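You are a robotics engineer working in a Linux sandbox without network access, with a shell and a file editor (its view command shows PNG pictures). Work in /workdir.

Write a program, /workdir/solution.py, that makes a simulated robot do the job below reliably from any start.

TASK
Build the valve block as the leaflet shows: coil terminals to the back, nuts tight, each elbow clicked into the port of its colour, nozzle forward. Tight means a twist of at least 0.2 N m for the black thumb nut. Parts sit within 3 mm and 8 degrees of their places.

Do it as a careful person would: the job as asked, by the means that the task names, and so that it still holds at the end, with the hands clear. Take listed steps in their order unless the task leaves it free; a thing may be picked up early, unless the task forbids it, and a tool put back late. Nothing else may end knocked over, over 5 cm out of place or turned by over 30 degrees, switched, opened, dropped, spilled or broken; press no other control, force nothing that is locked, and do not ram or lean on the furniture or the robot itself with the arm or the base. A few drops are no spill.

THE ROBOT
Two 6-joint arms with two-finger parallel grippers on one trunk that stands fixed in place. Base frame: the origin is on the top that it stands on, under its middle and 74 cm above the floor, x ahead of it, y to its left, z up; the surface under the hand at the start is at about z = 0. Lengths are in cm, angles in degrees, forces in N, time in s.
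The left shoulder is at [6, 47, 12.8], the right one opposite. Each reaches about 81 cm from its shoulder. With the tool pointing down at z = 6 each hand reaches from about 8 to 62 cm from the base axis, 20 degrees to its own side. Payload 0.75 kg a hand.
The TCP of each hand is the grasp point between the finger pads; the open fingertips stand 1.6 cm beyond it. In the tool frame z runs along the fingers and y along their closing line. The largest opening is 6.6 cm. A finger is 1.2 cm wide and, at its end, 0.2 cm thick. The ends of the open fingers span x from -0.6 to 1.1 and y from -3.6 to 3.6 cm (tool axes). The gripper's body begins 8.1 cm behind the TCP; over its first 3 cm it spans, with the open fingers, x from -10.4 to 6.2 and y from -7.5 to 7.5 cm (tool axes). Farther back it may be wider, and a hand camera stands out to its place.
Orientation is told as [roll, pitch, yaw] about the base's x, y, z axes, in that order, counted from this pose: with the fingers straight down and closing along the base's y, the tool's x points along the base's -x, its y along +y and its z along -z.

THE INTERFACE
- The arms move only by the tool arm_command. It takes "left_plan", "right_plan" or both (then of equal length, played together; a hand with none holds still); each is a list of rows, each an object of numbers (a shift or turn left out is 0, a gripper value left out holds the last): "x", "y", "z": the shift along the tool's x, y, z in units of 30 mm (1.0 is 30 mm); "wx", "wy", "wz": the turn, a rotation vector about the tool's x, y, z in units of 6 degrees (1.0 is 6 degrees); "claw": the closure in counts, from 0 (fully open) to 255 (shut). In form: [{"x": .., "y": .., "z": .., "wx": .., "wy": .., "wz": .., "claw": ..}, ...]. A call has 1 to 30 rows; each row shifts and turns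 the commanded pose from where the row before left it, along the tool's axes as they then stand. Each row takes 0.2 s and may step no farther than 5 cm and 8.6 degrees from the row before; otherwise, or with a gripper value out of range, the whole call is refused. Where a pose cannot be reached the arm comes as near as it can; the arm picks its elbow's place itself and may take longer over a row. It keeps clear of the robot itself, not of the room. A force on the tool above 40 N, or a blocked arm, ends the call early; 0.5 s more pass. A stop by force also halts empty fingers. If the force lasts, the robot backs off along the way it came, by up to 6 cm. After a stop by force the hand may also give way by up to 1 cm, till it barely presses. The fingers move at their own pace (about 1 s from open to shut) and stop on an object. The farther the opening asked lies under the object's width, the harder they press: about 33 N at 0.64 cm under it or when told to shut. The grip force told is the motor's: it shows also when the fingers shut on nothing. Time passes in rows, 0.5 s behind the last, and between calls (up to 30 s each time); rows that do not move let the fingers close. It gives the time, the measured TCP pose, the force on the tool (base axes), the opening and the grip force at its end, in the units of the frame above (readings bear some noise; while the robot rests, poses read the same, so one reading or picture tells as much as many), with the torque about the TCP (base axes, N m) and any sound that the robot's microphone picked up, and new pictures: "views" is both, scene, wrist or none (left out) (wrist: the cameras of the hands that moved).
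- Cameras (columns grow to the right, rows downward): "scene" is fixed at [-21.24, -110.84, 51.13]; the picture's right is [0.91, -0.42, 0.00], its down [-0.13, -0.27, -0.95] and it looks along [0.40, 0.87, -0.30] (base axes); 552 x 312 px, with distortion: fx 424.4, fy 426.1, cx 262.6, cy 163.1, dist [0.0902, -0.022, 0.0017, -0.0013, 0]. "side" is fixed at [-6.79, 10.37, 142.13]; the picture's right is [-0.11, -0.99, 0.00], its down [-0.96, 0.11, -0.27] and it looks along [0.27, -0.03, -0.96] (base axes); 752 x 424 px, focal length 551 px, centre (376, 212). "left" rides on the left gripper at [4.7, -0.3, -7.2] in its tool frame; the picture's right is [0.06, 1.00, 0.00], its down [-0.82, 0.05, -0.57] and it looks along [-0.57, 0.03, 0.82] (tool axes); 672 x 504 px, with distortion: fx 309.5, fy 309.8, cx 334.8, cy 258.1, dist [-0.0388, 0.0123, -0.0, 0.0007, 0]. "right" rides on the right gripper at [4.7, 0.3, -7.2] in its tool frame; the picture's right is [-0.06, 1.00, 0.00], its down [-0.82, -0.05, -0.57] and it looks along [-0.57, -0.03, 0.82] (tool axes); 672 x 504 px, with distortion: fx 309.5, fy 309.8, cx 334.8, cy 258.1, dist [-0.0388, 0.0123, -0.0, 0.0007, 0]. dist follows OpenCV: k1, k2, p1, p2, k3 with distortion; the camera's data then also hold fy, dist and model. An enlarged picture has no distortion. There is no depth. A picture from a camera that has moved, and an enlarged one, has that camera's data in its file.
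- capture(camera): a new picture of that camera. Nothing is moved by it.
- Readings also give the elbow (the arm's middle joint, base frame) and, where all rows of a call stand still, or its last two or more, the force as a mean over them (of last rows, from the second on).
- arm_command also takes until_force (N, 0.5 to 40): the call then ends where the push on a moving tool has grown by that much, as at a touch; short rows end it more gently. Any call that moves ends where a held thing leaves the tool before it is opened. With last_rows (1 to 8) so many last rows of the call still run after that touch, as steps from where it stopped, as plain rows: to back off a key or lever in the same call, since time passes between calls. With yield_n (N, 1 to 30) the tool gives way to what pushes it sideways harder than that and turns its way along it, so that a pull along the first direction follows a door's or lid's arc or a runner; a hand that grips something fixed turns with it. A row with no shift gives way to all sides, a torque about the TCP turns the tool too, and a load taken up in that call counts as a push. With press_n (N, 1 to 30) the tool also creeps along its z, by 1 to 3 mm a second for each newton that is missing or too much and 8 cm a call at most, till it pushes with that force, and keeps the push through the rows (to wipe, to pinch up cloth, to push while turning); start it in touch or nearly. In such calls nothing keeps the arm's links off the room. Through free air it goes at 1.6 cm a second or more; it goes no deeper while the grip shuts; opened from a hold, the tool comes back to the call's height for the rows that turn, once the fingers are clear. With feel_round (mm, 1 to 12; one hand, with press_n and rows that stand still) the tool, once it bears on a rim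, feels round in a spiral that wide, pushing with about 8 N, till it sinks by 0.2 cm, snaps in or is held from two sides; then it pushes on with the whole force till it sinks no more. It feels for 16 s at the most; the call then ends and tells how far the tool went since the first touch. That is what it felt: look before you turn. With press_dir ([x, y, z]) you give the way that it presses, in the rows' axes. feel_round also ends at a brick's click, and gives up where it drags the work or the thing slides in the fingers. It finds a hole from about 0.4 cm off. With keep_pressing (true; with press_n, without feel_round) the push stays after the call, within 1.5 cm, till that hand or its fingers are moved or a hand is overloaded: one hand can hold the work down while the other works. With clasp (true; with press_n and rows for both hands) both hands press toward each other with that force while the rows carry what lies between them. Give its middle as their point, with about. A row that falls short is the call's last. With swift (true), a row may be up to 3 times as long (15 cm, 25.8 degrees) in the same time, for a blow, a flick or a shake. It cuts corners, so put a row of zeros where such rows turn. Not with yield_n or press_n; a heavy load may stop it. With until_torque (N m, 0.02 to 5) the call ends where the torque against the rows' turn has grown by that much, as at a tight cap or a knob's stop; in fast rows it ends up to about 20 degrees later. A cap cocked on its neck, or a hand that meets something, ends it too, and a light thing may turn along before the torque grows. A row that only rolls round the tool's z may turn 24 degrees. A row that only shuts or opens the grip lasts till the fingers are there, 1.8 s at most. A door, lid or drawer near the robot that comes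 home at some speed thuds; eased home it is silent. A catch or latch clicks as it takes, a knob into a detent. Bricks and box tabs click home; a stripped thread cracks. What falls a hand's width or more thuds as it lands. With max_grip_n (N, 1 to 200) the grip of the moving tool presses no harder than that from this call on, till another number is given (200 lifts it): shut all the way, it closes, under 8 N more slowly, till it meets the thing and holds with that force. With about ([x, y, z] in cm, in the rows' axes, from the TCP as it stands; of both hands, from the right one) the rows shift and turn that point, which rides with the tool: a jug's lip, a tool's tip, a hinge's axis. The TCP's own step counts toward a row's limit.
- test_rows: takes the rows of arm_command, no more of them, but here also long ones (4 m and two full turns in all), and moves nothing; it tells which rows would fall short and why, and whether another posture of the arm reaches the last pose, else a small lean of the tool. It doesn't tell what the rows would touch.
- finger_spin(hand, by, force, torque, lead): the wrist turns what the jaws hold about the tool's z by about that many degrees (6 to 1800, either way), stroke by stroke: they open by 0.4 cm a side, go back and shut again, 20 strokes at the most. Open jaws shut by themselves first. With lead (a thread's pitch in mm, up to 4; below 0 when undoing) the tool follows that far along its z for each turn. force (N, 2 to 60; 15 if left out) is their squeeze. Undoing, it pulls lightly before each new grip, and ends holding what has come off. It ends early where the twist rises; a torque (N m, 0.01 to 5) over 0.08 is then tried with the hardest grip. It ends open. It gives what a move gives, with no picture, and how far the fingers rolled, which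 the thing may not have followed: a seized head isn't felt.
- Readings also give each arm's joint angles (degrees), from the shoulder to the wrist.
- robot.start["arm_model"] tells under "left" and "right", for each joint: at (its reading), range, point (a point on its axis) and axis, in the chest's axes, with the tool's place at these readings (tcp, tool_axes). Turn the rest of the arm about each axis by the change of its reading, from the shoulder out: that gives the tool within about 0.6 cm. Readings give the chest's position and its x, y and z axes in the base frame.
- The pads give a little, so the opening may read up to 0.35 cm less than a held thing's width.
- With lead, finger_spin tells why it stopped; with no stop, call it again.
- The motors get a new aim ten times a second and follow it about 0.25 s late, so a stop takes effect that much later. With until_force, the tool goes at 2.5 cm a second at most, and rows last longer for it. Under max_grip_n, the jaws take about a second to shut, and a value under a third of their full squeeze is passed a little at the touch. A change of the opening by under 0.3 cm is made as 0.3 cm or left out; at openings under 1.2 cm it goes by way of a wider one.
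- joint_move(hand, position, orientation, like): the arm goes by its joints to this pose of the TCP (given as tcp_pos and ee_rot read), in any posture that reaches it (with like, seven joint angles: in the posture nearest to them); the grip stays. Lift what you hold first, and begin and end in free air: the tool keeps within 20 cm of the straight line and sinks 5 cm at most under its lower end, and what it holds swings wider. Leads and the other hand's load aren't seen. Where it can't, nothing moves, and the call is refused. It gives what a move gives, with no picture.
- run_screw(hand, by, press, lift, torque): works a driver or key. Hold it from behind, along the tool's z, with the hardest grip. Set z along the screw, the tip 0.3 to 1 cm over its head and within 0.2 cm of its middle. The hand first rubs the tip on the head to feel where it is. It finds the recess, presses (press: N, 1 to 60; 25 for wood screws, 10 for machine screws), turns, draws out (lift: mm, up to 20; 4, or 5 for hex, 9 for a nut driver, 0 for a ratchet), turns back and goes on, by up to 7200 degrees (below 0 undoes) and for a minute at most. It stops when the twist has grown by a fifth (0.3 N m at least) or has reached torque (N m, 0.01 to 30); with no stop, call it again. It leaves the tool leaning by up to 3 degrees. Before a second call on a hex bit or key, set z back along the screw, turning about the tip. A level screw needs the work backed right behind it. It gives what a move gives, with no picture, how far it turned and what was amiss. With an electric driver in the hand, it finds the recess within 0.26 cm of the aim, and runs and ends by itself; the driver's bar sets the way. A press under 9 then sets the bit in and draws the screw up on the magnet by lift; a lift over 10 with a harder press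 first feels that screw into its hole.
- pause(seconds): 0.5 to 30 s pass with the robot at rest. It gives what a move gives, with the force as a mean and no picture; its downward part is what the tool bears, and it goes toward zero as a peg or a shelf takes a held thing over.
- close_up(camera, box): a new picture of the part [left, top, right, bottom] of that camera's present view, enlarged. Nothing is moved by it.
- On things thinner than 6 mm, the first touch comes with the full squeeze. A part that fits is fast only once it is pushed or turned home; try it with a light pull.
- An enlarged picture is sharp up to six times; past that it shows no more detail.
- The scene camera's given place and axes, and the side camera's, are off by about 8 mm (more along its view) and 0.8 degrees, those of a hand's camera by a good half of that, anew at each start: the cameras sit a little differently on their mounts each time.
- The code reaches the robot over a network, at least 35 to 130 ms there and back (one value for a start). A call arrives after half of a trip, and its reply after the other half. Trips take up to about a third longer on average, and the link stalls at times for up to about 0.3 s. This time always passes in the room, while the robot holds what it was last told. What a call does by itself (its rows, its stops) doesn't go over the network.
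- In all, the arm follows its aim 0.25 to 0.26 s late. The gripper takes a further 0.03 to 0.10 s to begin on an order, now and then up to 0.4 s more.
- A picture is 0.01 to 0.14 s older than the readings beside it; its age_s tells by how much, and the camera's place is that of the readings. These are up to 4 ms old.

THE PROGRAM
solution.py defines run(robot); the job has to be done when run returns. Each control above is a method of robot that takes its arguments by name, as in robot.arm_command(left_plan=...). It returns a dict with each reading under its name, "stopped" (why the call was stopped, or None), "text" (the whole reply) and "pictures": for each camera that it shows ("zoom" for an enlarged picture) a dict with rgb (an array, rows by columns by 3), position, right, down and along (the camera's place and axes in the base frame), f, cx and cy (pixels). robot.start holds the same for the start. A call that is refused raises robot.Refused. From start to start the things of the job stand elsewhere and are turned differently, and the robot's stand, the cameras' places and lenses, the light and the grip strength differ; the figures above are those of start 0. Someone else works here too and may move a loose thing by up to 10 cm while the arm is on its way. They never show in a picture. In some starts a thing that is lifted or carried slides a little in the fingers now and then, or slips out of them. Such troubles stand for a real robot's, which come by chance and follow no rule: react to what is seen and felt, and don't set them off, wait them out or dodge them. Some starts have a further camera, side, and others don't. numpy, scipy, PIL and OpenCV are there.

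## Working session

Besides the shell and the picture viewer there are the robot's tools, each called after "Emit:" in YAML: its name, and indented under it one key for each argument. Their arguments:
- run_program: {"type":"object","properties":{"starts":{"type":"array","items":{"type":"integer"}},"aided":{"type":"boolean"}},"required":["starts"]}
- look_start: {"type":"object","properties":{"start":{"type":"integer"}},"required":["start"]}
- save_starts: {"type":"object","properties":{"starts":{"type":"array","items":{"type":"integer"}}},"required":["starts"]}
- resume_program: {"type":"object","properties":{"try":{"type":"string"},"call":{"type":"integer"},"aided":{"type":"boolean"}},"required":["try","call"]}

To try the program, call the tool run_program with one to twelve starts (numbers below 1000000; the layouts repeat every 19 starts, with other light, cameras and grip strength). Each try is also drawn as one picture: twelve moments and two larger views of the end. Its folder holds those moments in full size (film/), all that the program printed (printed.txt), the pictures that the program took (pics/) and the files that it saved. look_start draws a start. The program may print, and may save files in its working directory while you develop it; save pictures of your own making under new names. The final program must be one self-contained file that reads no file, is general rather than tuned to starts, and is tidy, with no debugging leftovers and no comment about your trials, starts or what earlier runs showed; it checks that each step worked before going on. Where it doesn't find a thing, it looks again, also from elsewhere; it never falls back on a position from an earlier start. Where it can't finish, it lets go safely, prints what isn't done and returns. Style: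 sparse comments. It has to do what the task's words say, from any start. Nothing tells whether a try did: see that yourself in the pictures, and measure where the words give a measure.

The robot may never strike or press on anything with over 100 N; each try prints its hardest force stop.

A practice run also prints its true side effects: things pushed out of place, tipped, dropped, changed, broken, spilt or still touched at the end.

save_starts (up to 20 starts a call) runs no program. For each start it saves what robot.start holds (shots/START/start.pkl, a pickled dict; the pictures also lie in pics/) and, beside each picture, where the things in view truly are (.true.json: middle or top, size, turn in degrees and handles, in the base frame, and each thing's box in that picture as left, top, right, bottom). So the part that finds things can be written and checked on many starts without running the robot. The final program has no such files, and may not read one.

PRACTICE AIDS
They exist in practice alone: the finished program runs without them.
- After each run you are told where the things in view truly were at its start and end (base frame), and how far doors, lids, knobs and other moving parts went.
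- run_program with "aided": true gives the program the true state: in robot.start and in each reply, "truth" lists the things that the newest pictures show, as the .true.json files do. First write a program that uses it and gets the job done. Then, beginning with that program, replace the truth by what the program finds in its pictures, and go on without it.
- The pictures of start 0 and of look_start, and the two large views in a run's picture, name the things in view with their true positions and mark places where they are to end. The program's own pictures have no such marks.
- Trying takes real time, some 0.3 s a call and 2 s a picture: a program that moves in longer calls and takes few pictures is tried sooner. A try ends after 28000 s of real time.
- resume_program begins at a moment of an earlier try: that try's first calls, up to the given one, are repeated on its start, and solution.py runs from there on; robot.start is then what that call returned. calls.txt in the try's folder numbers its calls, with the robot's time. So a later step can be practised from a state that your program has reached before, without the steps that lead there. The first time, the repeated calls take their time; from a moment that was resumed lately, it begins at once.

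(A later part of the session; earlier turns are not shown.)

```bash
sed -n 1400,1730p /workdir/solution.py
```

```text
            raise Trouble('the %s is not where it was' % kind.name)
        goal = raised(fit.pose @ grasp.hand, 0 if grasp.square else -0.15)
        near = goal @ frame((0, 0, at(grasp.hold, kind.points)[:, 2].min().clip(0, TIP) - TIP - 0.3))
        arm.move(near)
        arm.settle(near, 0.15, 0.25, 1.5, 3, PAD)
        arm.move(goal, 0.3)
        arm.settle(goal, 0.2, 0.15, 1.5, 2, PAD)
        if arm.force[2] > 7:
            arm.push(3)
        miss = offset(goal, arm.pose)
        arm.grip(0)
        if arm.reply['stopped'] or not -0.4 < arm.opening - grasp.width < 0.2:
            arm.grip(opening)
            arm.move(arm.pose @ BACK)
            raise Trouble('the fingers did not get the %s' % kind.name)
        self.bench.loose.remove(thing)
        arm.load = Grasp(kind, grasp.hand @ twist(miss * (1, 0, 1, 0, 1, 0)), grasp.width, 0, grasp.lifts, grasp.square)
        arm.last_seen = thing.middle
        return arm

    def lift(self, arm, plan):
        """Raises the part. Where it binds in a hole, it is rubbed loose."""
        goal = arm.within_reach(raised(arm.pose, 3))
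        for _ in range(5):
            if arm.move(goal, until_force=20):
                return
            arm.check_grip()
            arm.push(-4)
            arm.stir(PAD, 0.2, 3)
        arm.push(0)
        arm.release(plan.ground)
        raise Trouble('the %s is stuck' % plan.kind.name)

    def drag(self, arm, plan):
        _, pose = next(plan.destinations(arm))
        arm.move(raised(pose @ arm.load.hand, 0.2), 0.3)
        arm.check_grip()
        arm.release(plan.ground)
        arm.last_seen = None
        self.bench.loose.append(Thing(plan.kind, pose))

    def sight_load(self, arm):
        """Finds how the part lies between the fingers."""
        arm.check_grip()
        kind, hold = arm.load.kind, arm.load.hold
        view = arm.look(at(arm.pose @ hold, kind.middle), np.clip(5 / kind.radius, 1, 4))
        if kind in ELBOWS.values():
            view.ignore(at(self.bench.block, loop(self.bench.port(kind), 1.3)))
        pads, spread = view.hand @ frame(PAD), [0.3, 0.03, 0.2, 0.5 if arm.load.square else 4, 3, 0.5]
        fit = Fit([view], kind.shape, view.hand @ hold, spread, 0.3, pads)
        if fit.score < 0.5:
            slides = [pads @ frame((x, 0, z), ry(tilt)) @ frame(-PAD) @ hold
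                      for x, z in ((0, 0), (0.5, 0.3), (-0.5, -0.3)) for tilt in (0, 12, -12, 25, -25)]
            best = max((Fit([view], kind.shape, T, spread, 0.3, pads) for T in slides), key=lambda fit: fit.score)
            fit = best if best.score > fit.score + 0.1 else fit
        for _ in range(3):
            if np.abs(fit.moved[:6] / spread).max() > 2:
                fit = Fit([view], kind.shape, fit.pose, spread, 0.3, pads)
        if fit.score > 0.25:
            arm.load.hand = inv(fit.pose) @ view.hand
        arm.last_seen = at(arm.pose, PAD)

    def sight_place(self, view, place, pose):
        """The pose for the part, as this picture shows the block or the rack."""
        if place.fixture is None:
            return pose
        (shape, T), screens, load = place.fixture, view.screens, view.arm.load
        things = self.bench.built + self.bench.loose + ([Thing(load.kind, view.hand @ load.hold)] if load else [])
        view.screens = screens + [(thing.pose, solid) for thing in things for solid in thing.kind.shape.solids]
        fit = Fit([view], shape, T, [0.15, 0.15, 0.1, 0.3, 0.3, 0.5], 0.3, frame(pose[:3, 3]))
        view.screens = screens
        return fit.pose @ inv(T) @ pose if fit.score > 0.4 else pose

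    def put(self, arm, plan, seats=True):
        load, kind = arm.load, plan.kind
        for _ in range(3):
            hand = load.hand
            for place, pose in plan.destinations(arm, seats):
                if arm.travel(raised(pose, place.depth + 1.5) @ hand, self.ground, then=[pose @ hand]):
                    break
            self.sight_load(arm)
            if norm(offset(hand, load.hand)[3:]) < 5:
                break
        self.placing = place, pose
        if place.depth:
            self.thread(arm, place, pose)
        else:
            arm.move(pose @ load.hand)
        self.leave(arm, plan, place, pose)

    def swivel(self, arm, plan):
        """Turns the nozzle of an elbow that is clicked in forward again."""
        seat = plan.seats[0]
        self.placing = seat, seat.pose
        goal = frame((arm.pose @ arm.load.hold)[:3, 3], seat.pose[:3, :3]) @ arm.load.hand
        arm.move(goal, 0.3)
        arm.settle(goal, 0.3, 0.3, 1.5, 2, PAD)
        self.leave(arm, plan, seat, seat.pose)

    def leave(self, arm, plan, place, pose):
        kind = plan.kind
        if place.final and kind in ELBOWS.values():
            self.click(arm)
        if place.depth:
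            arm.push(2)
        arm.release(plan.ground)
        self.placing = None
        if not self.confirm(None if kind in self.clicked else arm, kind, place, pose):
            raise Trouble('the %s is not where it was put' % kind.name)
        arm.last_seen = None

    def sight_left(self, arm, kind, place, pose):
        """By how much a part that was left at a place stands too high and is turned; None if it is not there."""
        for distance in (None, 15) if arm else (15, 19):
            view = self.view(pose[:3, 3], distance) if distance else arm.look(at(pose, kind.middle), 1.5)
            rest = raised(self.sight_place(view, place, pose), -place.drop)
            if kind is PLUNGER and place.final:
                if plugged(view, at(rest, (0, 0, 2.65))):
                    return 0, 0
                continue
            starts = [(dz, 0) for dz in {0, (place.drop + 0.4) * place.final}]
            if place.depth and kind in ELBOWS.values():
                starts += [(0, yaw) for yaw in range(20, 360, 20) if distance]
                view.screens.append((rest, box((-0.6, 0.6), (-0.6, 0.6), (-2, -0.05))))
            spread, foot = [0.1, 0.1, 0.3, 1, 1, 10], frame(rest[:3, 3])
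            fits = [(Fit([view], kind.shape, rest @ frame((0, 0, dz), rz(yaw)), spread, 0.4, foot), yaw)
                    for dz, yaw in starts]
            fit, _ = max(fits, key=lambda pair: pair[0].score - 0.1 * (pair[1] > 0))
            if fit.score > 0.35:
                return offset(rest, fit.pose)[[2, 5]] * (place.final, place.depth > 0)
        return None

    def confirm(self, arm, kind, place, pose):
        """Looks whether the part stands at a place, and notes it as built in or as loose."""
        seen = self.sight_left(arm, kind, place, pose)
        if seen is None:
            return False
        (height, yaw), rest = seen, raised(pose, -place.drop)
        fast = kind in self.clicked and abs(yaw) < 5 if kind in ELBOWS.values() else kind is NUT or height < 0.3
        if place.final and fast:
            self.bench.built.append(Thing(kind, rest))
            self.used.clear()
        else:
            self.bench.loose.append(Thing(kind, rest @ frame((0, 0, height), rz(yaw)), left=(place, pose)))
        return True

    def thread(self, arm, place, pose):
        """Gets the part into its hole or onto its pin, with a new look for each try."""
        for _ in range(3):
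            aim = self.sight_place(arm.look(), place, pose)
            if self.insert(arm, aim @ arm.load.hand, place.depth):
                return
            arm.push(0)
            arm.move(raised(pose, place.depth + 1.5) @ arm.load.hand, 0.3)
            self.sight_load(arm)
        raise Trouble('the %s does not go in' % arm.load.kind.name)

    def insert(self, arm, goal, depth):
        """Lowers the part into or onto its seat. Where it bears on the rim, it is rubbed round till it sinks."""
        def height():
            return at(arm.pose, point)[2] - at(goal, point)[2]

        kind = arm.load.kind
        point = at(arm.load.hold, (0, 0, kind.points[:, 2].min()))
        arm.settle(raised(goal, height()), 0.3, 0.5, 1.5, 1, point)
        arm.move(raised(goal, depth + 0.7), 0.3)
        idle = np.clip(arm.force[2], -1, 4)
        arm.nudge(goal, point, height() - depth - 0.3)
        inside, stalls = False, 0
        for _ in range(30):
            start, push = height(), (12 if inside else 6) + stalls / 3
            arm.nudge(goal, point, np.clip((push + idle - arm.force[2]) * arm.give, -0.3, height() + 0.5))
            arm.check_grip()
            bearing = arm.force[2] - idle > 0.6 * push
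            if height() < (min(0.4 + 0.12 * stalls, 0.7) if bearing and kind in ELBOWS.values() else 0.2):
                return True
            if not inside and height() < depth - 0.35:
                inside, goal = True, frame((*drift(goal, arm.pose, point)[:2], 0)) @ goal
            if bearing and height() > start - 0.2:
                stalls += 1
                if stalls > 6:
                    break
                radius = 0.06 * stalls + 0.04
                arm.stir(point, radius, 6 * radius * (kind is BAR))
        return False

    def click(self, arm):
        forces = [14, 20, 25, 29, 32, 34, 36, None, 35, 37]
        while arm.part not in self.clicked:
            if not forces:
                arm.push(0)
                raise Trouble('the %s does not click' % arm.part.name)
            force = forces.pop(0)
            if force:
                arm.push(force)
            else:
                arm.stir(PAD, 0.1, 2)

    def tighten(self, seat):
        """Tightens a nut with the arm that reaches it best. The hand leans no more than the reach needs."""
        pads, options = at(seat.pose, (0, 0, NUT_GRIP - NUT_START)), []
        for arm, lean in itertools.product(self.arms, np.arange(0, 9, 0.5)):
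            hand = tool(pads, heading(pads - arm.chain.shoulder), -lean) @ frame((0, 0, -PAD[2] - lean / 40))
            options.append((arm.strain(hand) + lean + 20 * max(1.4 - arm.joints(hand)[1], 0), arm, hand))
        _, arm, hand = min(options, key=lambda option: option[0])
        if not self.use(arm).travel(hand @ BACK, self.ground, NUT_OPEN):
            raise Trouble('the nut is out of reach')
        tight = self.screw(arm, self.sight_place(arm.look(), seat, hand))
        arm.move(arm.pose @ BACK)
        seen = self.sight_left(arm, NUT, seat, seat.pose)
        if not tight or seen is not None and seen[0] > 0.5:
            raise Trouble('the nut does not get tight')

    def screw(self, arm, hand):
        """Turns the nut down, stroke by stroke, till it withstands the torque twice."""
        def centred():
            return hand @ frame(R=rz(heading((inv(hand) @ arm.pose)[:, 0])))

        torque, bearing, width, (first, last) = 0.26, False, NUT.grasps[0].width, arm.limits[5]
        arm.roll(first - arm.q[5], 23)
        arm.move(centred(), 0.3)
        for _ in range(14):
            arm.settle(centred(), 0.2, 0.2, 2, 4, PAD)
            arm.grip(0)
            if abs(arm.opening - width) > 0.35:
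                arm.grip(NUT_OPEN)
                break
            start = arm.q[5]
            arm.roll(*((115, 4) if bearing else (last - start, 12)), until_torque=torque)
            stopped, turned = arm.reply['stopped'] or '', arm.q[5] - start
            held = abs(arm.opening - width) < 0.15
            arm.push(0)
            arm.grip(NUT_OPEN)
            if bearing and held and 'torque' in stopped and turned < 30:
                return True
            if stopped and 'torque' not in stopped:
                torque = max(torque - 0.015, 0.23)
            bearing = bool(stopped)
            arm.settle(raised(centred(), 0.2), 0.4, 0.35, 2, 4, PAD)
            if not arm.roll((0 if bearing else first) - arm.q[5], 23, until_torque=0.25):  # a finger met the bar
                hand = raised(hand, 0.2)
        return False

    def advance(self, kind):
        """Takes a part to its seat, or to where it can be grasped better."""
        self.placing = None
        self.plan = Plan(self.arms, self.bench, self.next_part(kind), self.used, kind in self.clicked)
        self.ground = self.bench.ground(floor=3)
        arm = self.pick(self.plan)
        if kind in self.clicked:
            self.swivel(arm, self.plan)
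        elif arm.load.lifts:
            self.lift(arm, self.plan)
            self.sight_load(arm)
            self.put(arm, self.plan)
        else:
            self.drag(arm, self.plan)

    def recover(self):
        """Puts down what a hand still holds, and looks for what it has lost."""
        for arm in self.arms:
            if arm.holding and arm.load.lifts and arm.load.kind not in self.clicked:
                self.attempt(self.put, arm, self.plan, False)
            if arm.holding:
                arm.move(raised(arm.pose, min(2 - arm.pose[2, 3], 0.1)), 0.3, until_force=6)
                arm.release(self.plan.ground)
            if arm.last_seen is not None:
                start, end = arm.last_seen, at(arm.pose, PAD)
                if arm.load:
                    arm.release(self.plan.ground)
                arm.last_seen, self.bench.tumbled = None, True
                if self.placing and self.confirm(arm, self.plan.kind, *self.placing):
                    continue
                for spot in np.linspace(start, end, int(norm(end - start) / 15 + 1.7)) * (1, 1, 0):
                    self.bench.update([self.view(spot, 26)], spot, 14)

    def attempt(self, step, *arguments):
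        try:
            step(*arguments)
        except Exception as trouble:
            self.trouble = trouble
            return False
        return True

    def fit_all(self, kinds):
        tries = dict.fromkeys(kinds, 0)
        while missing := [kind for kind in kinds if self.bench.vacancies(kind)]:
            kind = min(missing, key=lambda kind: tries[kind] // 6)
            if tries[kind] > 8 + 2 * kind.count:
                raise Trouble('gave up on the %s: %s' % (kind.name, self.trouble))
            tries[kind] += 1
            if not self.attempt(self.advance, kind):
                self.attempt(self.recover)
            self.ground = self.bench.ground(floor=3)

    def build(self):
        for kind in PLUNGER, COIL, BAR, NUT:
            self.fit_all([kind])
        for seat in self.bench.seats(NUT):
            if not any(self.attempt(self.tighten, seat) for _ in range(4)):
                raise self.trouble
            self.tight += 1
        self.fit_all(ELBOWS.values())
        for thing in [thing for thing in self.bench.built[:-1] if thing.kind in self.clicked]:
            self.bench.built.remove(thing)  # a later elbow's fitting may have turned it
            self.confirm(None, thing.kind, self.bench.seats(thing.kind)[0], thing.pose)
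        self.fit_all(ELBOWS.values())

    def undone(self):
        built = [thing.kind for thing in self.bench.built]
        steps = [('fitting the ' + kind.name, built.count(kind), kind.count)
                 for kind in (PLUNGER, COIL, BAR, NUT, *ELBOWS.values())]
        steps.insert(4, ('tightening the nut', self.tight, NUT.count))
        return ['%s (%d of %d done)' % step for step in steps if step[1] < step[2]]


def run(robot):
    job = Job(robot)
    if job.attempt(job.prepare) and job.attempt(job.build):
        print('The valve block is built.')
    else:
        print('Not done: %s. Reason: %s.' % (', '.join(job.undone()), job.trouble))
        job.attempt(job.recover)
    for arm in job.arms:
        job.attempt(job.park, arm)
```

Emit:
run_program:
  starts: [100,101,102,103,104,105,106,107,108,109,110,111]
  aided: false

```text
start 100: the program ran to its end; ended at 1276 s after 833 calls; force stops 0; side effects: none; picture: runs/051_start100/film.png
truly, at the start (base frame, cm): valve plunger middle [39.8, 38.0, 1.4], turned 118.0 degrees; valve coil middle [17.7, 13.8, 1.4], turned 175.0 degrees; valve plunger middle [33.0, 18.8, 1.4], turned 83.0 degrees; valve coil middle [23.0, 20.9, 1.4], turned -107.0 degrees; valve plunger middle [44.3, 31.6, 1.4], turned 67.0 degrees; valve coil middle [13.0, 22.7, 1.4], turned -112.0 degrees; valve plunger middle [26.6, 26.7, 1.4], turned -78.0 degrees; valve coil middle [19.7, 35.5, 1.4], turned -82.0 degrees; clamp bar middle [35.2, 5.3, 0.5], turned -86.0 degrees; red hose elbow middle [38.7, -36.3, 0.8], turned 170.0 degrees; yellow hose elbow middle [42.9, -22.6, 0.8], turned 72.0 degrees; green hose elbow middle [32.5, -12.1, 1.0], turned 90.0 degrees; blue hose elbow middle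 [28.4, -25.8, 0.8], turned -34.0 degrees; black thumb nut middle [9.6, -1.7, 0.8], turned 81.0 degrees; black thumb nut middle [13.2, -19.8, 0.8], turned 85.0 degrees; leaflet middle [50.2, 4.3, 13.3], turned -88.0 degrees
truly, at the end (base frame, cm): valve plunger middle [26.9, -1.0, 4.4], turned 116.0 degrees; valve coil middle [27.1, -1.0, 4.4], turned -90.0 degrees; valve plunger middle [26.9, 11.0, 4.4], turned 121.0 degrees; valve coil middle [27.1, 7.0, 4.4], turned -90.0 degrees; valve coil middle [27.1, 11.0, 4.4], turned -90.0 degrees; valve plunger middle [26.9, 7.1, 4.4], turned -37.0 degrees; valve coil middle [27.1, 3.0, 4.4], turned -89.0 degrees; clamp bar middle [26.9, 5.0, 6.2], turned -90.0 degrees; red hose elbow middle [22.8, 11.0, 3.3], turned -90.0 degrees; yellow hose elbow middle [22.8, 7.0, 3.3], turned -90.0 degrees; green hose elbow middle [22.8, 3.0, 3.3], turned -90.0 degrees; blue hose elbow middle [22.8, -1.0, 3.3], turned -90.0 degrees; black thumb nut middle [26.9, 14.6, 7.4], turned -175.0 degrees; black thumb nut middle [26.9, -4.6, 7.5], turned 85.0 degrees; hex bolt middle [46.5, -46.7, 0.9], turned -89.0 degrees; air fitting middle [43.2, 57.2, 1.2], turned -94.0 degrees
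The valve block is built.

start 101: the program ran to its end; ended at 1509 s after 965 calls; force stops 0; side effects: none; picture: runs/051_start101/film.png
truly, at the start (base frame, cm): valve plunger middle [17.5, 12.4, 1.4], turned -20.0 degrees; valve coil middle [14.1, 22.3, 1.4], turned 161.0 degrees; valve plunger middle [25.6, 40.1, 1.4], turned 142.0 degrees; valve coil middle [20.0, 36.4, 1.4], turned -105.0 degrees; valve plunger middle [34.4, -0.7, 1.4], turned -117.0 degrees; valve coil middle [5.7, 23.6, 1.4], turned -149.0 degrees; valve plunger middle [37.2, 18.3, 1.4], turned 13.0 degrees; valve coil middle [10.5, 33.5, 1.4], turned 5.0 degrees; clamp bar middle [10.8, 6.5, 0.5], turned 88.0 degrees; red hose elbow middle [46.7, -15.4, 0.8], turned 74.0 degrees; yellow hose elbow middle [39.0, -13.6, 0.8], turned 139.0 degrees; green hose elbow middle [28.6, -21.7, 0.8], turned -50.0 degrees; blue hose elbow middle [37.0, 7.3, 0.8], turned 55.0 degrees; black thumb nut middle [17.8, -2.3, 0.8], turned 51.0 degrees; black thumb nut middle [38.8, -27.1, 0.8], turned 104.0 degrees; air manifold middle [26.4, 10.0, 4.6], turned -90.0 degrees
truly, at the end (base frame, cm): valve plunger middle [26.9, 15.9, 4.4], turned 33.0 degrees; valve coil middle [27.1, 11.9, 4.4], turned -90.0 degrees; valve plunger middle [26.9, 8.0, 4.4], turned 146.0 degrees; valve coil middle [27.1, 8.0, 4.4], turned -89.0 degrees; valve plunger middle [26.9, 4.0, 4.4], turned -156.0 degrees; valve coil middle [27.1, 4.0, 4.4], turned -90.0 degrees; valve plunger middle [26.9, 12.0, 4.4], turned 146.0 degrees; valve coil middle [27.1, 16.0, 4.4], turned -90.0 degrees; clamp bar middle [26.8, 9.9, 6.2], turned 90.0 degrees; red hose elbow middle [22.8, 16.0, 3.3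], turned -90.0 degrees; yellow hose elbow middle [22.8, 12.0, 3.3], turned -90.0 degrees; green hose elbow middle [22.8, 8.0, 3.3], turned -90.0 degrees; blue hose elbow middle [22.8, 4.0, 3.3], turned -90.0 degrees; black thumb nut middle [26.9, 19.6, 7.4], turned -116.0 degrees; black thumb nut middle [26.9, 0.4, 7.5], turned 103.0 degrees; hex bolt middle [46.5, -41.7, 0.9], turned -89.0 degrees
The valve block is built.

start 102: the program ran to its end; ended at 1908 s after 1310 calls; force stops 0; side effects: none; picture: runs/051_start102/film.png
truly, at the start (base frame, cm): valve plunger middle [43.6, 8.8, 1.4], turned -122.0 degrees; valve coil middle [42.9, -1.4, 1.4], turned -153.0 degrees; valve plunger middle [21.8, 25.5, 1.4], turned -55.0 degrees; valve coil middle [28.3, 20.1, 1.4], turned -168.0 degrees; valve plunger middle [22.5, 12.9, 1.4], turned -66.0 degrees; valve coil middle [12.6, 8.8, 1.4], turned -46.0 degrees; valve plunger middle [23.1, 7.6, 1.4], turned -22.0 degrees; valve coil middle [18.9, 34.1, 1.4], turned 19.0 degrees; clamp bar middle [19.0, -3.3, 0.5], turned -93.0 degrees; red hose elbow middle [10.9, -29.0, 0.8], turned -144.0 degrees; yellow hose elbow middle [28.8, -36.7, 0.8], turned 16.0 degrees; green hose elbow middle [43.8, -35.9, 0.8], turned 144.0 degrees; blue hose elbow middle [25.2, -19.0, 0.8], turned -113.0 degrees; black thumb nut middle [32.7, -17.8, 0.8], turned -169.0 degrees; black thumb nut middle [24.1, -5.4, 0.8], turned 104.0 degrees; air manifold middle [31.4, 0.0, 4.6], turned -90.0 degrees
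truly, at the end (base frame, cm): valve coil middle [32.2, -2.0, 4.4], turned -90.0 degrees; valve plunger middle [31.9, -6.0, 4.4], turned -58.0 degrees; valve coil middle [32.1, 6.0, 4.4], turned -90.0 degrees; valve plunger middle [31.9, 2.0, 4.4], turned -23.0 degrees; valve coil middle [32.2, 2.0, 4.4], turned -90.0 degrees; valve plunger middle [31.9, 6.0, 4.4], turned 36.0 degrees; valve coil middle [32.1, -6.0, 4.4], turned -90.0 degrees; clamp bar middle [31.9, 0.0, 6.2], turned -90.0 degrees; red hose elbow middle [1.9, -31.4, 0.8], turned -152.0 degrees; yellow hose elbow middle [27.8, 2.0, 3.3], turned -89.0 degrees; green hose elbow middle [27.8, -2.0, 3.3], turned -90.0 degrees; blue hose elbow middle [27.8, -6.0, 3.3], turned -90.0 degrees; black thumb nut middle [31.9, 9.6, 7.4], turned 68.0 degrees; black thumb nut middle [31.9, -9.6, 7.5], turned 135.0 degrees; air fitting middle [48.2, 52.2, 1.2], turned -94.0 degrees; hex bolt middle [51.5, -51.7, 0.9], turned -89.0 degrees
Not done: fitting the red elbow (0 of 1 done). Reason: gave up on the red elbow: no red elbow is in sight.

start 103: the program ran to its end; ended at 1357 s after 866 calls; force stops 0; side effects: none; picture: runs/051_start103/film.png
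truly, at the start (base frame, cm): valve plunger middle [12.4, 23.7, 1.4], turned -88.0 degrees; valve coil middle [27.0, 12.6, 1.4], turned 178.0 degrees; valve plunger middle [14.6, 13.4, 1.4], turned 50.0 degrees; valve coil middle [24.0, 20.6, 1.4], turned -109.0 degrees; valve plunger middle [17.9, 24.8, 1.4], turned 51.0 degrees; valve coil middle [8.3, 15.5, 1.4], turned 151.0 degrees; valve plunger middle [35.9, 0.4, 1.4], turned 41.0 degrees; valve coil middle [19.8, 30.2, 1.4], turned 6.0 degrees; clamp bar middle [11.9, -0.7, 0.5], turned -102.0 degrees; red hose elbow middle [28.3, -23.6, 0.8], turned 141.0 degrees; yellow hose elbow middle [39.7, -34.5, 0.8], turned -81.0 degrees; green hose elbow middle [19.0, -4.9, 0.8], turned -54.0 degrees; blue hose elbow middle [34.1, -18.0, 0.8], turned -160.0 degrees; black thumb nut middle [23.4, -36.3, 0.8], turned -58.0 degrees; black thumb nut middle [-2.0, -28.5, 0.8], turned -147.0 degrees; leaflet middle [50.5, -6.8, 13.3], turned -87.0 degrees
truly, at the end (base frame, cm): valve plunger middle [26.9, -7.0, 4.4], turned -12.0 degrees; valve coil middle [27.1, -3.0, 4.4], turned -92.0 degrees; valve plunger middle [26.9, 1.0, 4.4], turned 79.0 degrees; valve coil middle [27.1, 1.0, 4.4], turned -90.0 degrees; valve plunger middle [26.9, -3.0, 4.4], turned 101.0 degrees; valve coil middle [27.2, -11.0, 4.4], turned -90.0 degrees; valve plunger middle [26.9, -11.0, 4.4], turned -75.0 degrees; valve coil middle [27.2, -7.1, 4.4], turned -90.0 degrees; clamp bar middle [26.9, -5.1, 6.2], turned -90.0 degrees; red hose elbow middle [22.8, 1.0, 3.3], turned -90.0 degrees; yellow hose elbow middle [22.8, -3.0, 3.3], turned -90.0 degrees; green hose elbow middle [22.8, -7.0, 3.3], turned -89.0 degrees; blue hose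 elbow middle [22.8, -11.0, 3.3], turned -90.0 degrees; black thumb nut middle [26.9, -14.6, 7.5], turned -40.0 degrees; black thumb nut middle [26.9, 4.6, 7.4], turned -21.0 degrees; air fitting middle [43.2, 47.2, 1.2], turned -94.0 degrees
The valve block is built.

start 104: the program ran to its end; ended at 1404 s after 933 calls; force stops 0; side effects: none; picture: runs/051_start104/film.png
truly, at the start (base frame, cm): valve plunger middle [2.3, 20.7, 1.4], turned 7.0 degrees; valve coil middle [26.8, 10.9, 1.4], turned -29.0 degrees; valve coil middle [36.4, 25.6, 1.4], turned 123.0 degrees; valve plunger middle [17.0, -7.6, 1.4], turned 126.0 degrees; valve coil middle [14.6, 17.4, 1.4], turned 71.0 degrees; valve plunger middle [6.1, -4.8, 1.4], turned 133.0 degrees; valve coil middle [23.4, 20.0, 1.4], turned 61.0 degrees; clamp bar middle [12.8, 0.6, 0.5], turned -88.0 degrees; red hose elbow middle [22.2, -47.1, 0.8], turned -86.0 degrees; yellow hose elbow middle [36.6, -16.1, 0.8], turned -39.0 degrees; green hose elbow middle [21.3, -22.1, 0.8], turned -21.0 degrees; blue hose elbow middle [48.5, -38.3, 0.8], turned 162.0 degrees; black thumb nut middle [20.8, -39.5, 0.8], turned 97.0 degrees; black thumb nut middle [6.5, -11.5, 0.8], turned -88.0 degrees; air manifold middle [26.3, -5.0, 4.6], turned -90.0 degrees; leaflet middle [51.2, -1.4, 13.3], turned -89.0 degrees
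truly, at the end (base frame, cm): valve coil middle [27.1, -3.0, 4.4], turned -90.0 degrees; valve coil middle [27.2, -11.0, 4.4], turned -90.0 degrees; valve coil middle [27.1, -7.0, 4.4], turned -88.0 degrees; valve coil middle [27.1, 1.0, 4.4], turned -90.0 degrees; clamp bar middle [26.9, -5.0, 6.2], turned -90.0 degrees; red hose elbow middle [22.8, 1.0, 3.3], turned -90.0 degrees; yellow hose elbow middle [22.8, -3.0, 3.3], turned -90.0 degrees; green hose elbow middle [22.8, -7.0, 3.3], turned -90.0 degrees; blue hose elbow middle [22.8, -11.0, 3.3], turned -90.0 degrees; black thumb nut middle [26.9, -14.6, 7.5], turned 85.0 degrees; black thumb nut middle [26.9, 4.6, 7.4], turned 22.0 degrees; air fitting middle [43.2, 47.2, 1.2], turned -94.0 degrees; parts bin middle [50.0, 50.0, 4.3], turned -92.0 degrees; hex bolt middle [46.5, -56.7, 0.9], turned -89.0 degrees; air fitting middle [49.2, 53.2, 1.2], turned -95.0 degrees; air fitting middle [54.9, 46.6, 1.2], turned -91.0 degrees
The valve block is built.

start 105: the program ran to its end; ended at 1385 s after 899 calls; force stops 0; side effects: none; picture: runs/051_start105/film.png
truly, at the start (base frame, cm): valve plunger middle [32.3, 33.2, 1.4], turned 101.0 degrees; valve coil middle [31.7, 15.4, 1.4], turned -104.0 degrees; valve plunger middle [12.2, 21.3, 1.4], turned 122.0 degrees; valve coil middle [26.5, 21.1, 1.4], turned -59.0 degrees; valve plunger middle [40.9, -4.7, 1.4], turned 154.0 degrees; valve coil middle [16.0, 14.4, 1.4], turned -80.0 degrees; valve coil middle [5.5, 25.4, 1.4], turned -103.0 degrees; clamp bar middle [15.5, -0.4, 0.5], turned -68.0 degrees; red hose elbow middle [45.2, -19.7, 0.8], turned -100.0 degrees; yellow hose elbow middle [13.1, -15.9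, 0.8], turned 1.0 degrees; green hose elbow middle [29.5, -27.0, 0.8], turned -73.0 degrees; blue hose elbow middle [47.0, -37.4, 0.8], turned -89.0 degrees; black thumb nut middle [29.8, -16.5, 0.8], turned -163.0 degrees; black thumb nut middle [14.2, -30.9, 0.8], turned 45.0 degrees; air manifold middle [31.4, 0.0, 4.6], turned -90.0 degrees; leaflet middle [54.1, 6.9, 13.3], turned -88.0 degrees
truly, at the end (base frame, cm): valve coil middle [32.2, 6.0, 4.4], turned -90.0 degrees; valve coil middle [32.1, -6.0, 4.4], turned -90.0 degrees; valve coil middle [32.1, -2.0, 4.4], turned -92.0 degrees; valve coil middle [32.2, 2.0, 4.4], turned -90.0 degrees; clamp bar middle [31.9, 0.1, 6.2], turned -90.0 degrees; red hose elbow middle [27.8, 6.0, 3.3], turned -90.0 degrees; yellow hose elbow middle [27.8, 2.0, 3.3], turned -90.0 degrees; green hose elbow middle [27.8, -2.0, 3.3], turned -91.0 degrees; blue hose elbow middle [27.8, -6.0, 3.3], turned -90.0 degrees; black thumb nut middle [31.9, 9.6, 7.4], turned -1.0 degrees; black thumb nut middle [31.9, -9.6, 7.5], turned 5.0 degrees; hex bolt middle [51.5, -51.7, 0.9], turned -89.0 degrees; parts bin middle [55.0, 55.0, 4.3], turned -92.0 degrees; hex bolt middle [56.0, -51.6, 0.9], turned -89.0 degrees; parts bin middle [55.0, -55.0, 4.3], turned -88.0 degrees
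The valve block is built.

start 106: the program ran to its end; ended at 1287 s after 848 calls; force stops 0; side effects: none; picture: runs/051_start106/film.png
truly, at the start (base frame, cm): valve plunger middle [46.6, 35.0, 1.4], turned 166.0 degrees; valve coil middle [32.8, 16.5, 1.4], turned -161.0 degrees; valve plunger middle [23.9, 20.2, 1.4], turned -64.0 degrees; valve coil middle [32.2, 22.2, 1.4], turned -75.0 degrees; valve coil middle [18.7, 17.0, 1.4], turned -76.0 degrees; valve plunger middle [17.4, 11.7, 1.4], turned 18.0 degrees; valve coil middle [22.9, 28.5, 1.4], turned -31.0 degrees; clamp bar middle [18.1, -6.4, 0.5], turned -86.0 degrees; red hose elbow middle [27.1, -29.5, 0.8], turned 86.0 degrees; yellow hose elbow middle [35.9, -47.6, 0.8], turned 169.0 degrees; green hose elbow middle [48.3, -38.1, 0.8], turned 111.0 degrees; blue hose elbow middle [31.5, -17.6, 0.8], turned 78.0 degrees; black thumb nut middle [47.3, -27.0, 0.8], turned -124.0 degrees; leaflet middle [48.3, 11.1, 13.3], turned -94.0 degrees; air manifold middle [31.4, 0.0, 4.6], turned -90.0 degrees
truly, at the end (base frame, cm): valve plunger middle [31.9, -6.0, 4.4], turned 166.0 degrees; valve coil middle [32.2, -6.0, 4.4], turned -90.0 degrees; valve coil middle [32.2, -2.0, 4.4], turned -90.0 degrees; valve coil middle [32.2, 2.0, 4.4], turned -90.0 degrees; valve coil middle [32.2, 6.0, 4.4], turned -90.0 degrees; clamp bar middle [31.8, 0.0, 6.2], turned -90.0 degrees; red hose elbow middle [27.8, 6.0, 3.3], turned -90.0 degrees; yellow hose elbow middle [27.8, 2.0, 3.3], turned -90.0 degrees; green hose elbow middle [27.8, -2.0, 3.3], turned -90.0 degrees; blue hose elbow middle [27.8, -6.0, 3.3], turned -90.0 degrees; black thumb nut middle [31.9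, 9.6, 7.4], turned 152.0 degrees; black thumb nut middle [31.9, -9.6, 7.5], turned -141.0 degrees; air fitting middle [48.2, 52.2, 1.2], turned -94.0 degrees; hex bolt middle [51.5, -51.7, 0.9], turned -89.0 degrees; leaflet middle [48.3, 11.1, 13.3], turned -94.0 degrees; hex bolt middle [56.0, -51.6, 0.9], turned -89.0 degrees
The valve block is built.

start 107: the program ran to its end; ended at 1413 s after 903 calls; force stops 0; side effects: none; picture: runs/051_start107/film.png
truly, at the start (base frame, cm): valve plunger middle [29.1, 14.9, 1.4], turned -174.0 degrees; valve coil middle [35.5, 22.7, 1.4], turned -91.0 degrees; valve plunger middle [42.0, 38.5, 1.4], turned -35.0 degrees; valve coil middle [36.4, 28.0, 1.4], turned -83.0 degrees; valve plunger middle [26.1, -1.2, 1.4], turned -63.0 degrees; valve coil middle [19.9, 18.1, 1.4], turned -13.0 degrees; valve plunger middle [19.8, 22.3, 1.4], turned -57.0 degrees; valve coil middle [29.4, 31.1, 1.4], turned -64.0 degrees; clamp bar middle [49.7, 5.1, 0.5], turned 88.0 degrees; red hose elbow middle [60.9, -20.1, 0.8], turned 148.0 degrees; yellow hose elbow middle [53.2, -18.0, 0.8], turned -28.0 degrees; green hose elbow middle [54.7, -31.6, 0.8], turned -46.0 degrees; blue hose elbow middle [60.9, -30.6, 0.8], turned 100.0 degrees; black thumb nut middle [28.6, -15.9, 0.8], turned 71.0 degrees; black thumb nut middle [35.1, -20.2, 0.8], turned -163.0 degrees; air manifold middle [41.4, 0.0, 4.6], turned -90.0 degrees
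truly, at the end (base frame, cm): valve coil middle [42.2, 6.0, 4.4], turned -90.0 degrees; valve coil middle [42.1, -2.0, 4.4], turned -90.0 degrees; valve coil middle [42.1, -6.0, 4.4], turned -90.0 degrees; valve coil middle [42.2, 2.0, 4.4], turned -90.0 degrees; clamp bar middle [41.9, 0.0, 6.2], turned 90.0 degrees; red hose elbow middle [37.8, 6.0, 3.3], turned -90.0 degrees; yellow hose elbow middle [37.8, 2.0, 3.3], turned -90.0 degrees; green hose elbow middle [37.8, -2.0, 3.3], turned -90.0 degrees; blue hose elbow middle [37.8, -6.0, 3.3], turned -90.0 degrees; black thumb nut middle [41.9, 9.6, 7.4], turned -28.0 degrees; black thumb nut middle [41.9, -9.6, 7.5], turned -174.0 degrees
The valve block is built.

start 108: the program ran to its end; ended at 1443 s after 934 calls; force stops 0; side effects: none; picture: runs/051_start108/film.png
truly, at the start (base frame, cm): valve plunger middle [33.6, 23.0, 1.4], turned -9.0 degrees; valve coil middle [50.4, 6.9, 1.4], turned 153.0 degrees; valve plunger middle [35.6, 30.2, 1.4], turned -109.0 degrees; valve coil middle [20.8, 29.8, 1.4], turned -65.0 degrees; valve plunger middle [28.4, 17.8, 1.4], turned 58.0 degrees; valve coil middle [22.1, 19.1, 1.4], turned -130.0 degrees; valve plunger middle [26.9, 9.4, 1.4], turned 103.0 degrees; valve coil middle [28.8, 37.9, 1.4], turned -91.0 degrees; clamp bar middle [32.1, 0.9, 0.5], turned -96.0 degrees; red hose elbow middle [32.0, -33.7, 0.8], turned 83.0 degrees; yellow hose elbow middle [58.5, -39.9, 0.8], turned -7.0 degrees; green hose elbow middle [48.0, -38.2, 0.8], turned -28.0 degrees; blue hose elbow middle [24.4, -15.7, 0.8], turned 7.0 degrees; black thumb nut middle [30.4, -22.8, 0.8], turned 110.0 degrees; black thumb nut middle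 [50.4, -5.5, 0.8], turned -9.0 degrees; air manifold middle [41.4, 0.0, 4.6], turned -90.0 degrees
truly, at the end (base frame, cm): valve plunger middle [41.9, 6.0, 4.4], turned 11.0 degrees; valve coil middle [42.2, 6.0, 4.4], turned -90.0 degrees; valve plunger middle [41.9, -2.0, 4.4], turned -56.0 degrees; valve coil middle [42.2, -6.0, 4.4], turned -90.0 degrees; valve plunger middle [41.9, 2.0, 4.4], turned 76.0 degrees; valve coil middle [42.2, 2.0, 4.4], turned -90.0 degrees; valve plunger middle [41.9, -6.0, 4.4], turned 57.0 degrees; valve coil middle [42.2, -2.0, 4.4], turned -89.0 degrees; clamp bar middle [41.9, 0.1, 6.2], turned -90.0 degrees; red hose elbow middle [37.8, 6.0, 3.3], turned -90.0 degrees; yellow hose elbow middle [37.8, 2.0, 3.3], turned -90.0 degrees; green hose elbow middle [37.8, -2.0, 3.3], turned -89.0 degrees; blue hose elbow middle [37.8, -6.0, 3.3], turned -90.0 degrees; black thumb nut middle [41.9, -9.6, 7.5], turned 92.0 degrees; black thumb nut middle [41.9, 9.6, 7.4], turned 112.0 degrees
The valve block is built.

start 109: the program ran to its end; ended at 1298 s after 850 calls; force stops 0; side effects: none; picture: runs/051_start109/film.png
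truly, at the start (base frame, cm): valve plunger middle [26.2, 22.5, 1.4], turned -178.0 degrees; valve coil middle [10.0, 11.8, 1.4], turned -68.0 degrees; valve plunger middle [30.3, 22.4, 1.4], turned 43.0 degrees; valve coil middle [42.7, 31.9, 1.4], turned -177.0 degrees; valve plunger middle [27.6, 17.0, 1.4], turned 37.0 degrees; valve coil middle [23.2, 13.3, 1.4], turned -11.0 degrees; valve plunger middle [31.7, 18.9, 1.4], turned 16.0 degrees; valve coil middle [4.6, 18.2, 1.4], turned -130.0 degrees; clamp bar middle [17.6, -2.0, 0.5], turned -112.0 degrees; red hose elbow middle [36.5, -17.9, 1.3], turned 86.0 degrees; yellow hose elbow middle [43.7, -26.9, 0.8], turned -167.0 degrees; green hose elbow middle [37.2, -41.8, 0.8], turned 21.0 degrees; blue hose elbow middle [50.2, -39.0, 0.8], turned -165.0 degrees; black thumb nut middle [25.0, -23.4, 0.8], turned 137.0 degrees; black thumb nut middle [19.6, -33.9, 0.8], turned -146.0 degrees; air manifold middle [31.4, 0.0, 4.6], turned -90.0 degrees
truly, at the end (base frame, cm): valve coil middle [32.2, 6.0, 4.4], turned -90.0 degrees; valve coil middle [32.2, 2.0, 4.4], turned -89.0 degrees; valve coil middle [32.2, -2.0, 4.4], turned -90.0 degrees; valve coil middle [32.2, -6.0, 4.4], turned -91.0 degrees; clamp bar middle [31.9, 0.0, 6.2], turned -90.0 degrees; red hose elbow middle [27.8, 6.0, 3.3], turned -90.0 degrees; yellow hose elbow middle [27.8, 2.0, 3.3], turned -90.0 degrees; green hose elbow middle [27.8, -2.0, 3.3], turned -90.0 degrees; blue hose elbow middle [27.8, -6.0, 3.3], turned -90.0 degrees; black thumb nut middle [31.9, -9.6, 7.5], turned 82.0 degrees; black thumb nut middle [31.9, 9.6, 7.4], turned -158.0 degrees; hex bolt middle [51.5, -51.7, 0.9], turned -89.0 degrees; parts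 bin middle [55.0, 55.0, 4.3], turned -92.0 degrees; hex bolt middle [56.0, -51.6, 0.9], turned -89.0 degrees; parts bin middle [55.0, -55.0, 4.3], turned -88.0 degrees
The valve block is built.

start 110: the program ran to its end; ended at 1341 s after 868 calls; force stops 0; side effects: none; picture: runs/051_start110/film.png
truly, at the start (base frame, cm): valve plunger middle [17.6, 27.1, 1.4], turned -7.0 degrees; valve coil middle [35.4, 9.6, 1.4], turned 160.0 degrees; valve plunger middle [27.6, 33.4, 1.4], turned 138.0 degrees; valve coil middle [35.5, 15.4, 1.4], turned 8.0 degrees; valve plunger middle [28.0, 44.8, 1.4], turned 132.0 degrees; valve coil middle [28.4, 20.8, 1.4], turned 4.0 degrees; valve plunger middle [4.8, 10.0, 1.4], turned -45.0 degrees; valve coil middle [26.4, 28.2, 1.4], turned 143.0 degrees; clamp bar middle [12.0, 10.3, 0.5], turned -92.0 degrees; red hose elbow middle [36.6, -20.4, 0.8], turned 35.0 degrees; yellow hose elbow middle [34.2, -3.7, 0.8], turned -54.0 degrees; green hose elbow middle [35.1, -10.9, 0.8], turned 96.0 degrees; blue hose elbow middle [38.1, -29.8, 0.8], turned -120.0 degrees; black thumb nut middle [9.9, -6.8, 0.8], turned 139.0 degrees; black thumb nut middle [19.7, -12.4, 0.8], turned 163.0 degrees; air manifold middle [26.4, 5.0, 4.6], turned -90.0 degrees
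truly, at the end (base frame, cm): valve plunger middle [26.9, 11.0, 4.4], turned 37.0 degrees; valve coil middle [27.1, 7.0, 4.4], turned -90.0 degrees; valve plunger middle [26.9, 7.0, 4.4], turned 146.0 degrees; valve coil middle [27.1, -1.0, 4.4], turned -90.0 degrees; valve plunger middle [26.9, -1.0, 4.4], turned 103.0 degrees; valve coil middle [27.1, 11.0, 4.4], turned -90.0 degrees; valve plunger middle [26.9, 3.1, 4.4], turned -11.0 degrees; valve coil middle [27.1, 3.0, 4.4], turned -89.0 degrees; clamp bar middle [26.8, 5.0, 6.2], turned -90.0 degrees; red hose elbow middle [22.8, 11.0, 3.3], turned -90.0 degrees; yellow hose elbow middle [22.8, 7.0, 3.3], turned -90.0 degrees; green hose elbow middle [22.8, 3.0, 3.3], turned -90.0 degrees; blue hose elbow middle [22.8, -1.0, 3.3], turned -90.0 degrees; black thumb nut middle [26.9, -4.6, 7.5], turned 138.0 degrees; black thumb nut middle [26.9, 14.6, 7.4], turned -73.0 degrees; hex bolt middle [46.5, -46.7, 0.9], turned -89.0 degrees
The valve block is built.

start 111: the program ran to its end; ended at 1260 s after 803 calls; force stops 0; side effects: none; picture: runs/051_start111/film.png
truly, at the start (base frame, cm): valve plunger middle [37.0, 40.2, 1.4], turned -171.0 degrees; valve coil middle [46.0, 17.4, 1.4], turned -151.0 degrees; valve plunger middle [44.6, 1.7, 1.4], turned 127.0 degrees; valve coil middle [47.4, 33.7, 1.4], turned -107.0 degrees; valve plunger middle [39.9, 36.0, 1.4], turned -128.0 degrees; valve coil middle [26.6, 31.0, 1.4], turned 82.0 degrees; valve plunger middle [28.1, 23.6, 1.4], turned -89.0 degrees; valve coil middle [27.9, 41.3, 1.4], turned 174.0 degrees; clamp bar middle [24.4, 4.2, 0.5], turned -113.0 degrees; red hose elbow middle [54.5, -32.9,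 0.8], turned -141.0 degrees; yellow hose elbow middle [35.1, -12.3, 0.8], turned 112.0 degrees; green hose elbow middle [41.7, -29.1, 2.2], turned -90.0 degrees; blue hose elbow middle [41.7, -20.3, 2.2], turned -90.0 degrees; black thumb nut middle [28.7, -17.3, 0.8], turned 112.0 degrees; black thumb nut middle [21.7, -29.4, 0.8], turned 15.0 degrees; air manifold middle [36.4, 5.0, 4.6], turned -90.0 degrees
truly, at the end (base frame, cm): valve coil middle [37.1, 3.0, 4.4], turned -93.0 degrees; valve coil middle [37.1, -1.0, 4.4], turned -90.0 degrees; valve coil middle [37.2, 11.0, 4.4], turned -90.0 degrees; valve coil middle [37.2, 7.0, 4.4], turned -90.0 degrees; clamp bar middle [36.9, 5.0, 6.2], turned -90.0 degrees; red hose elbow middle [32.8, 11.0, 3.3], turned -90.0 degrees; yellow hose elbow middle [32.8, 7.0, 3.3], turned -89.0 degrees; green hose elbow middle [32.8, 3.0, 3.3], turned -90.0 degrees; blue hose elbow middle [32.8, -1.0, 3.3], turned -90.0 degrees; black thumb nut middle [36.9, 14.6, 7.4], turned 19.0 degrees; black thumb nut middle [36.9, -4.6, 7.5], turned -79.0 degrees; hex bolt middle [56.5, -46.7, 0.9], turned -89.0 degrees; air manifold middle [36.4, 5.0, 4.6], turned -90.0 degrees; air fitting middle [53.2, 57.2, 1.2], turned -94.0 degrees
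The valve block is built.
```

View /workdir/runs/051_start102/film.png

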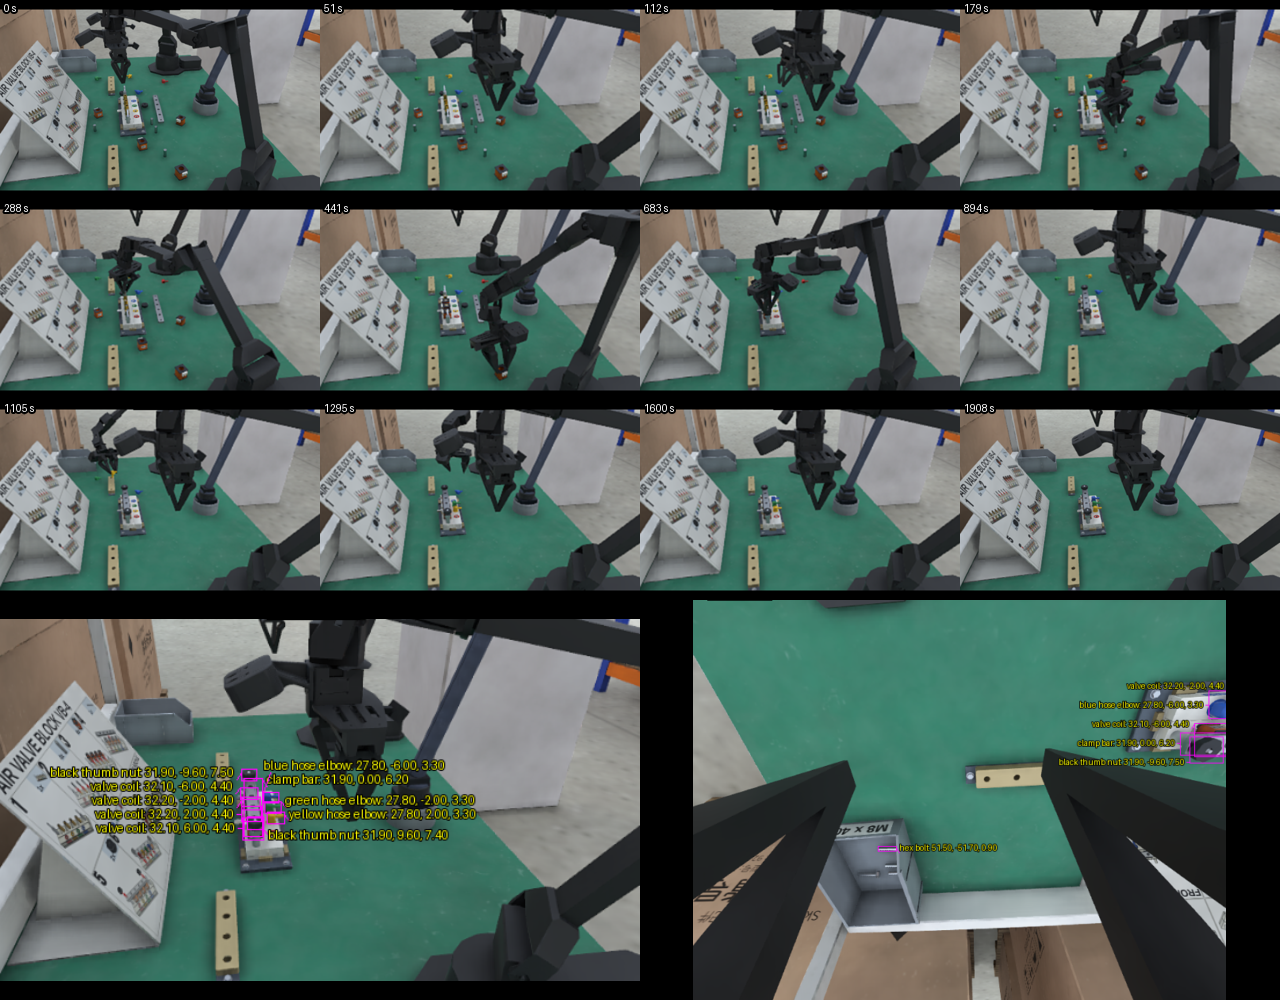

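```bash
cd /workdir/runs/051_start102; cp /workdir/solution.py /workdir/dev/bak/solution_051.py; ls; ls pics | wc -l; ls pics | tail -60 | tr '\n' ' '; cat printed.txt; head -5 calls.txt | cut -c1-250; grep -c . calls.txt; cat /workdir/dev/off.py; cat /workdir/mv.py
```

```text
calls.txt
film
film.png
pics
printed.txt
solution.py
638
863_zoom.json 863_zoom.png 867_zoom.json 867_zoom.png 874_zoom.json 874_zoom.png 877_zoom.json 877_zoom.png 878_right.json 878_right.png 893_right.json 893_right.png 896_right.json 896_right.png 897_zoom.json 897_zoom.png 902_zoom.json 902_zoom.png 909_zoom.json 909_zoom.png 913_zoom.json 913_zoom.png 914_right.json 914_right.png 924_zoom.json 924_zoom.png 927_zoom.json 927_zoom.png 934_zoom.json 934_zoom.png 937_zoom.json 937_zoom.png 938_right.json 938_right.png 958_right.json 958_right.png 963_left.json 963_left.png 966_left.json 966_left.png 969_left.json 969_left.png 972_left.json 972_left.png 975_left.json 975_left.png 978_left.json 978_left.png 983_right.json 983_right.png 986_right.json 986_right.png 989_right.json 989_right.png 992_right.json 992_right.png 995_right.json 995_right.png 998_right.json 998_right.png Not done: fitting the red elbow (0 of 1 done). Reason: gave up on the red elbow: no red elbow is in sight.
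1 1.9 s arm_command
2 3.8 s arm_command
3 3.9 s test_rows
4 7.2 s arm_command
5 7.3 s test_rows
1310
"""Offline helpers: load the code and recorded data."""
import glob, json, pickle, sys, os, time
def code(*extra):
    src = ''.join(open('/workdir/dev/' + f).read() for f in ('a_geo.py b_shape.py b2_things.py c_view.py d_arm.py d2_ground.py'.split() + list(extra) + ['dbg.py']))
    open('/tmp/joined.py', 'w').write(src)
    return compile(src, '/tmp/joined.py', 'exec')
def folder(s):
    return '/workdir/runs/%03d_start%d/' % (14 if s == 0 else 15 if s < 10 else 16, s)
def truth(s):
    T = {}
    for f in glob.glob('/workdir/shots/%d/pics/*.true.json' % s):
        for t in json.load(open(f))['things']:
            T[(t['name'], tuple(t['centre']))] = t
    return [T[k] for k in sorted(T)]
class Fake:
    def __init__(self, s):
        self.start = pickle.load(open(folder(s) + 'spy.pkl', 'rb'))[2]
def logs(s):
    return pickle.load(open(folder(s) + 'log.pkl', 'rb'))
def note(*a): print('  #', *a)
def world(G, s, tags=('survey', 'cal', 'fingers')):
    C = pickle.load(open('/workdir/dev/cal.pkl', 'rb'))[s]
    job = G['Job'](Fake(s)); job.block = C['block']; job.ports = G['COLOURS']; arms = {a.side: a for a in job.arms}; job.views = []
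    for a in job.arms: a.errors, a.tip = C['errors'][a.side]
    for l in logs(s):
        if l['tag'] in tags:
            v = G['View'](l['pic']); v.q, v.opening, v.arm, v.tag = l['q'], l['opening'], arms[l['side']], l['tag']; job.views.append(v.arm.register(v))
    return job
def views(G, run, upto=9999):
    f = open(sorted(glob.glob('/workdir/runs/%s*' % run.rstrip('/')))[0] + '/views.pkl', 'rb'); out = {}
    while True:
        try: l = pickle.load(f)
        except EOFError: return out
        if l["n"] > upto: return out
        if 'fits' in l: out[l['n']].fits = l['fits']; continue
        import cv2
        T = l['pose']; v = G['View'](dict(rgb=cv2.imdecode(l['jpg'], 1), f=l['f'], cx=l['centre'][0], cy=l['centre'][1], position=T[:3, 3], right=T[:3, 0], down=T[:3, 1], along=T[:3, 2]))
        v.hand, v.opening, v.q, v.side = l['hand'], l['opening'], l['q'], l['side']
        v.screens = [(v.hand, s) for s in G['fingers'](v.opening) + G['finger_roots'](v.opening)]; out[l['n']] = v
def checkpoint_job(G, path):
    K = {k.name: k for k in [G['PLUNGER'], G['COIL'], G['BAR'], G['NUT'], G['RACK'], *G['ELBOWS'].values()]}
    class U(pickle.Unpickler):
        def persistent_load(s, i): return None if i in ('robot', 'ground', 'reply') else G[i[1:]] if i[0] == '.' else K[i]
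    return U(open(path, 'rb')).load()
def survey(G, run, upto=None):
    """The job of a run after its survey, and the views of that survey."""
    d = sorted(glob.glob('/workdir/runs/%s*' % run.rstrip('/')))[0]
    n = min(int(os.path.basename(p)[2:-4]) for p in glob.glob(d + '/cp*.pkl'))
    job = checkpoint_job(G, d + '/cp%d.pkl' % n); arms = {a.side: a for a in job.arms}
    V = [v for k, v in views(G, run, n).items() if k <= n]
    for v in V: v.arm = arms[v.side]; v.arm.register(v)
    return job, V
ALL = ('c2_find.py', 'f_bench.py', 'g_plan.py', 'h_job.py')
import sys,glob
from PIL import Image,ImageDraw
d=glob.glob('/workdir/runs/%s*'%sys.argv[1])[0];cols=int(sys.argv[2]);w=int(sys.argv[3]);ims=[]
for n in sys.argv[4:]:
    im=Image.open('%s/v%03d.jpg'%(d,int(n))).convert('RGB');im=im.resize((w,w*3//4),Image.LANCZOS);ImageDraw.Draw(im).text((3,3),n,fill=(255,255,0));ims.append(im)
o=Image.new('RGB',(cols*w,-(-len(ims)//cols)*(w*3//4)))
for i,im in enumerate(ims):o.paste(im,(i%cols*w,i//cols*(w*3//4)))
o.save('/tmp/a.png')
```

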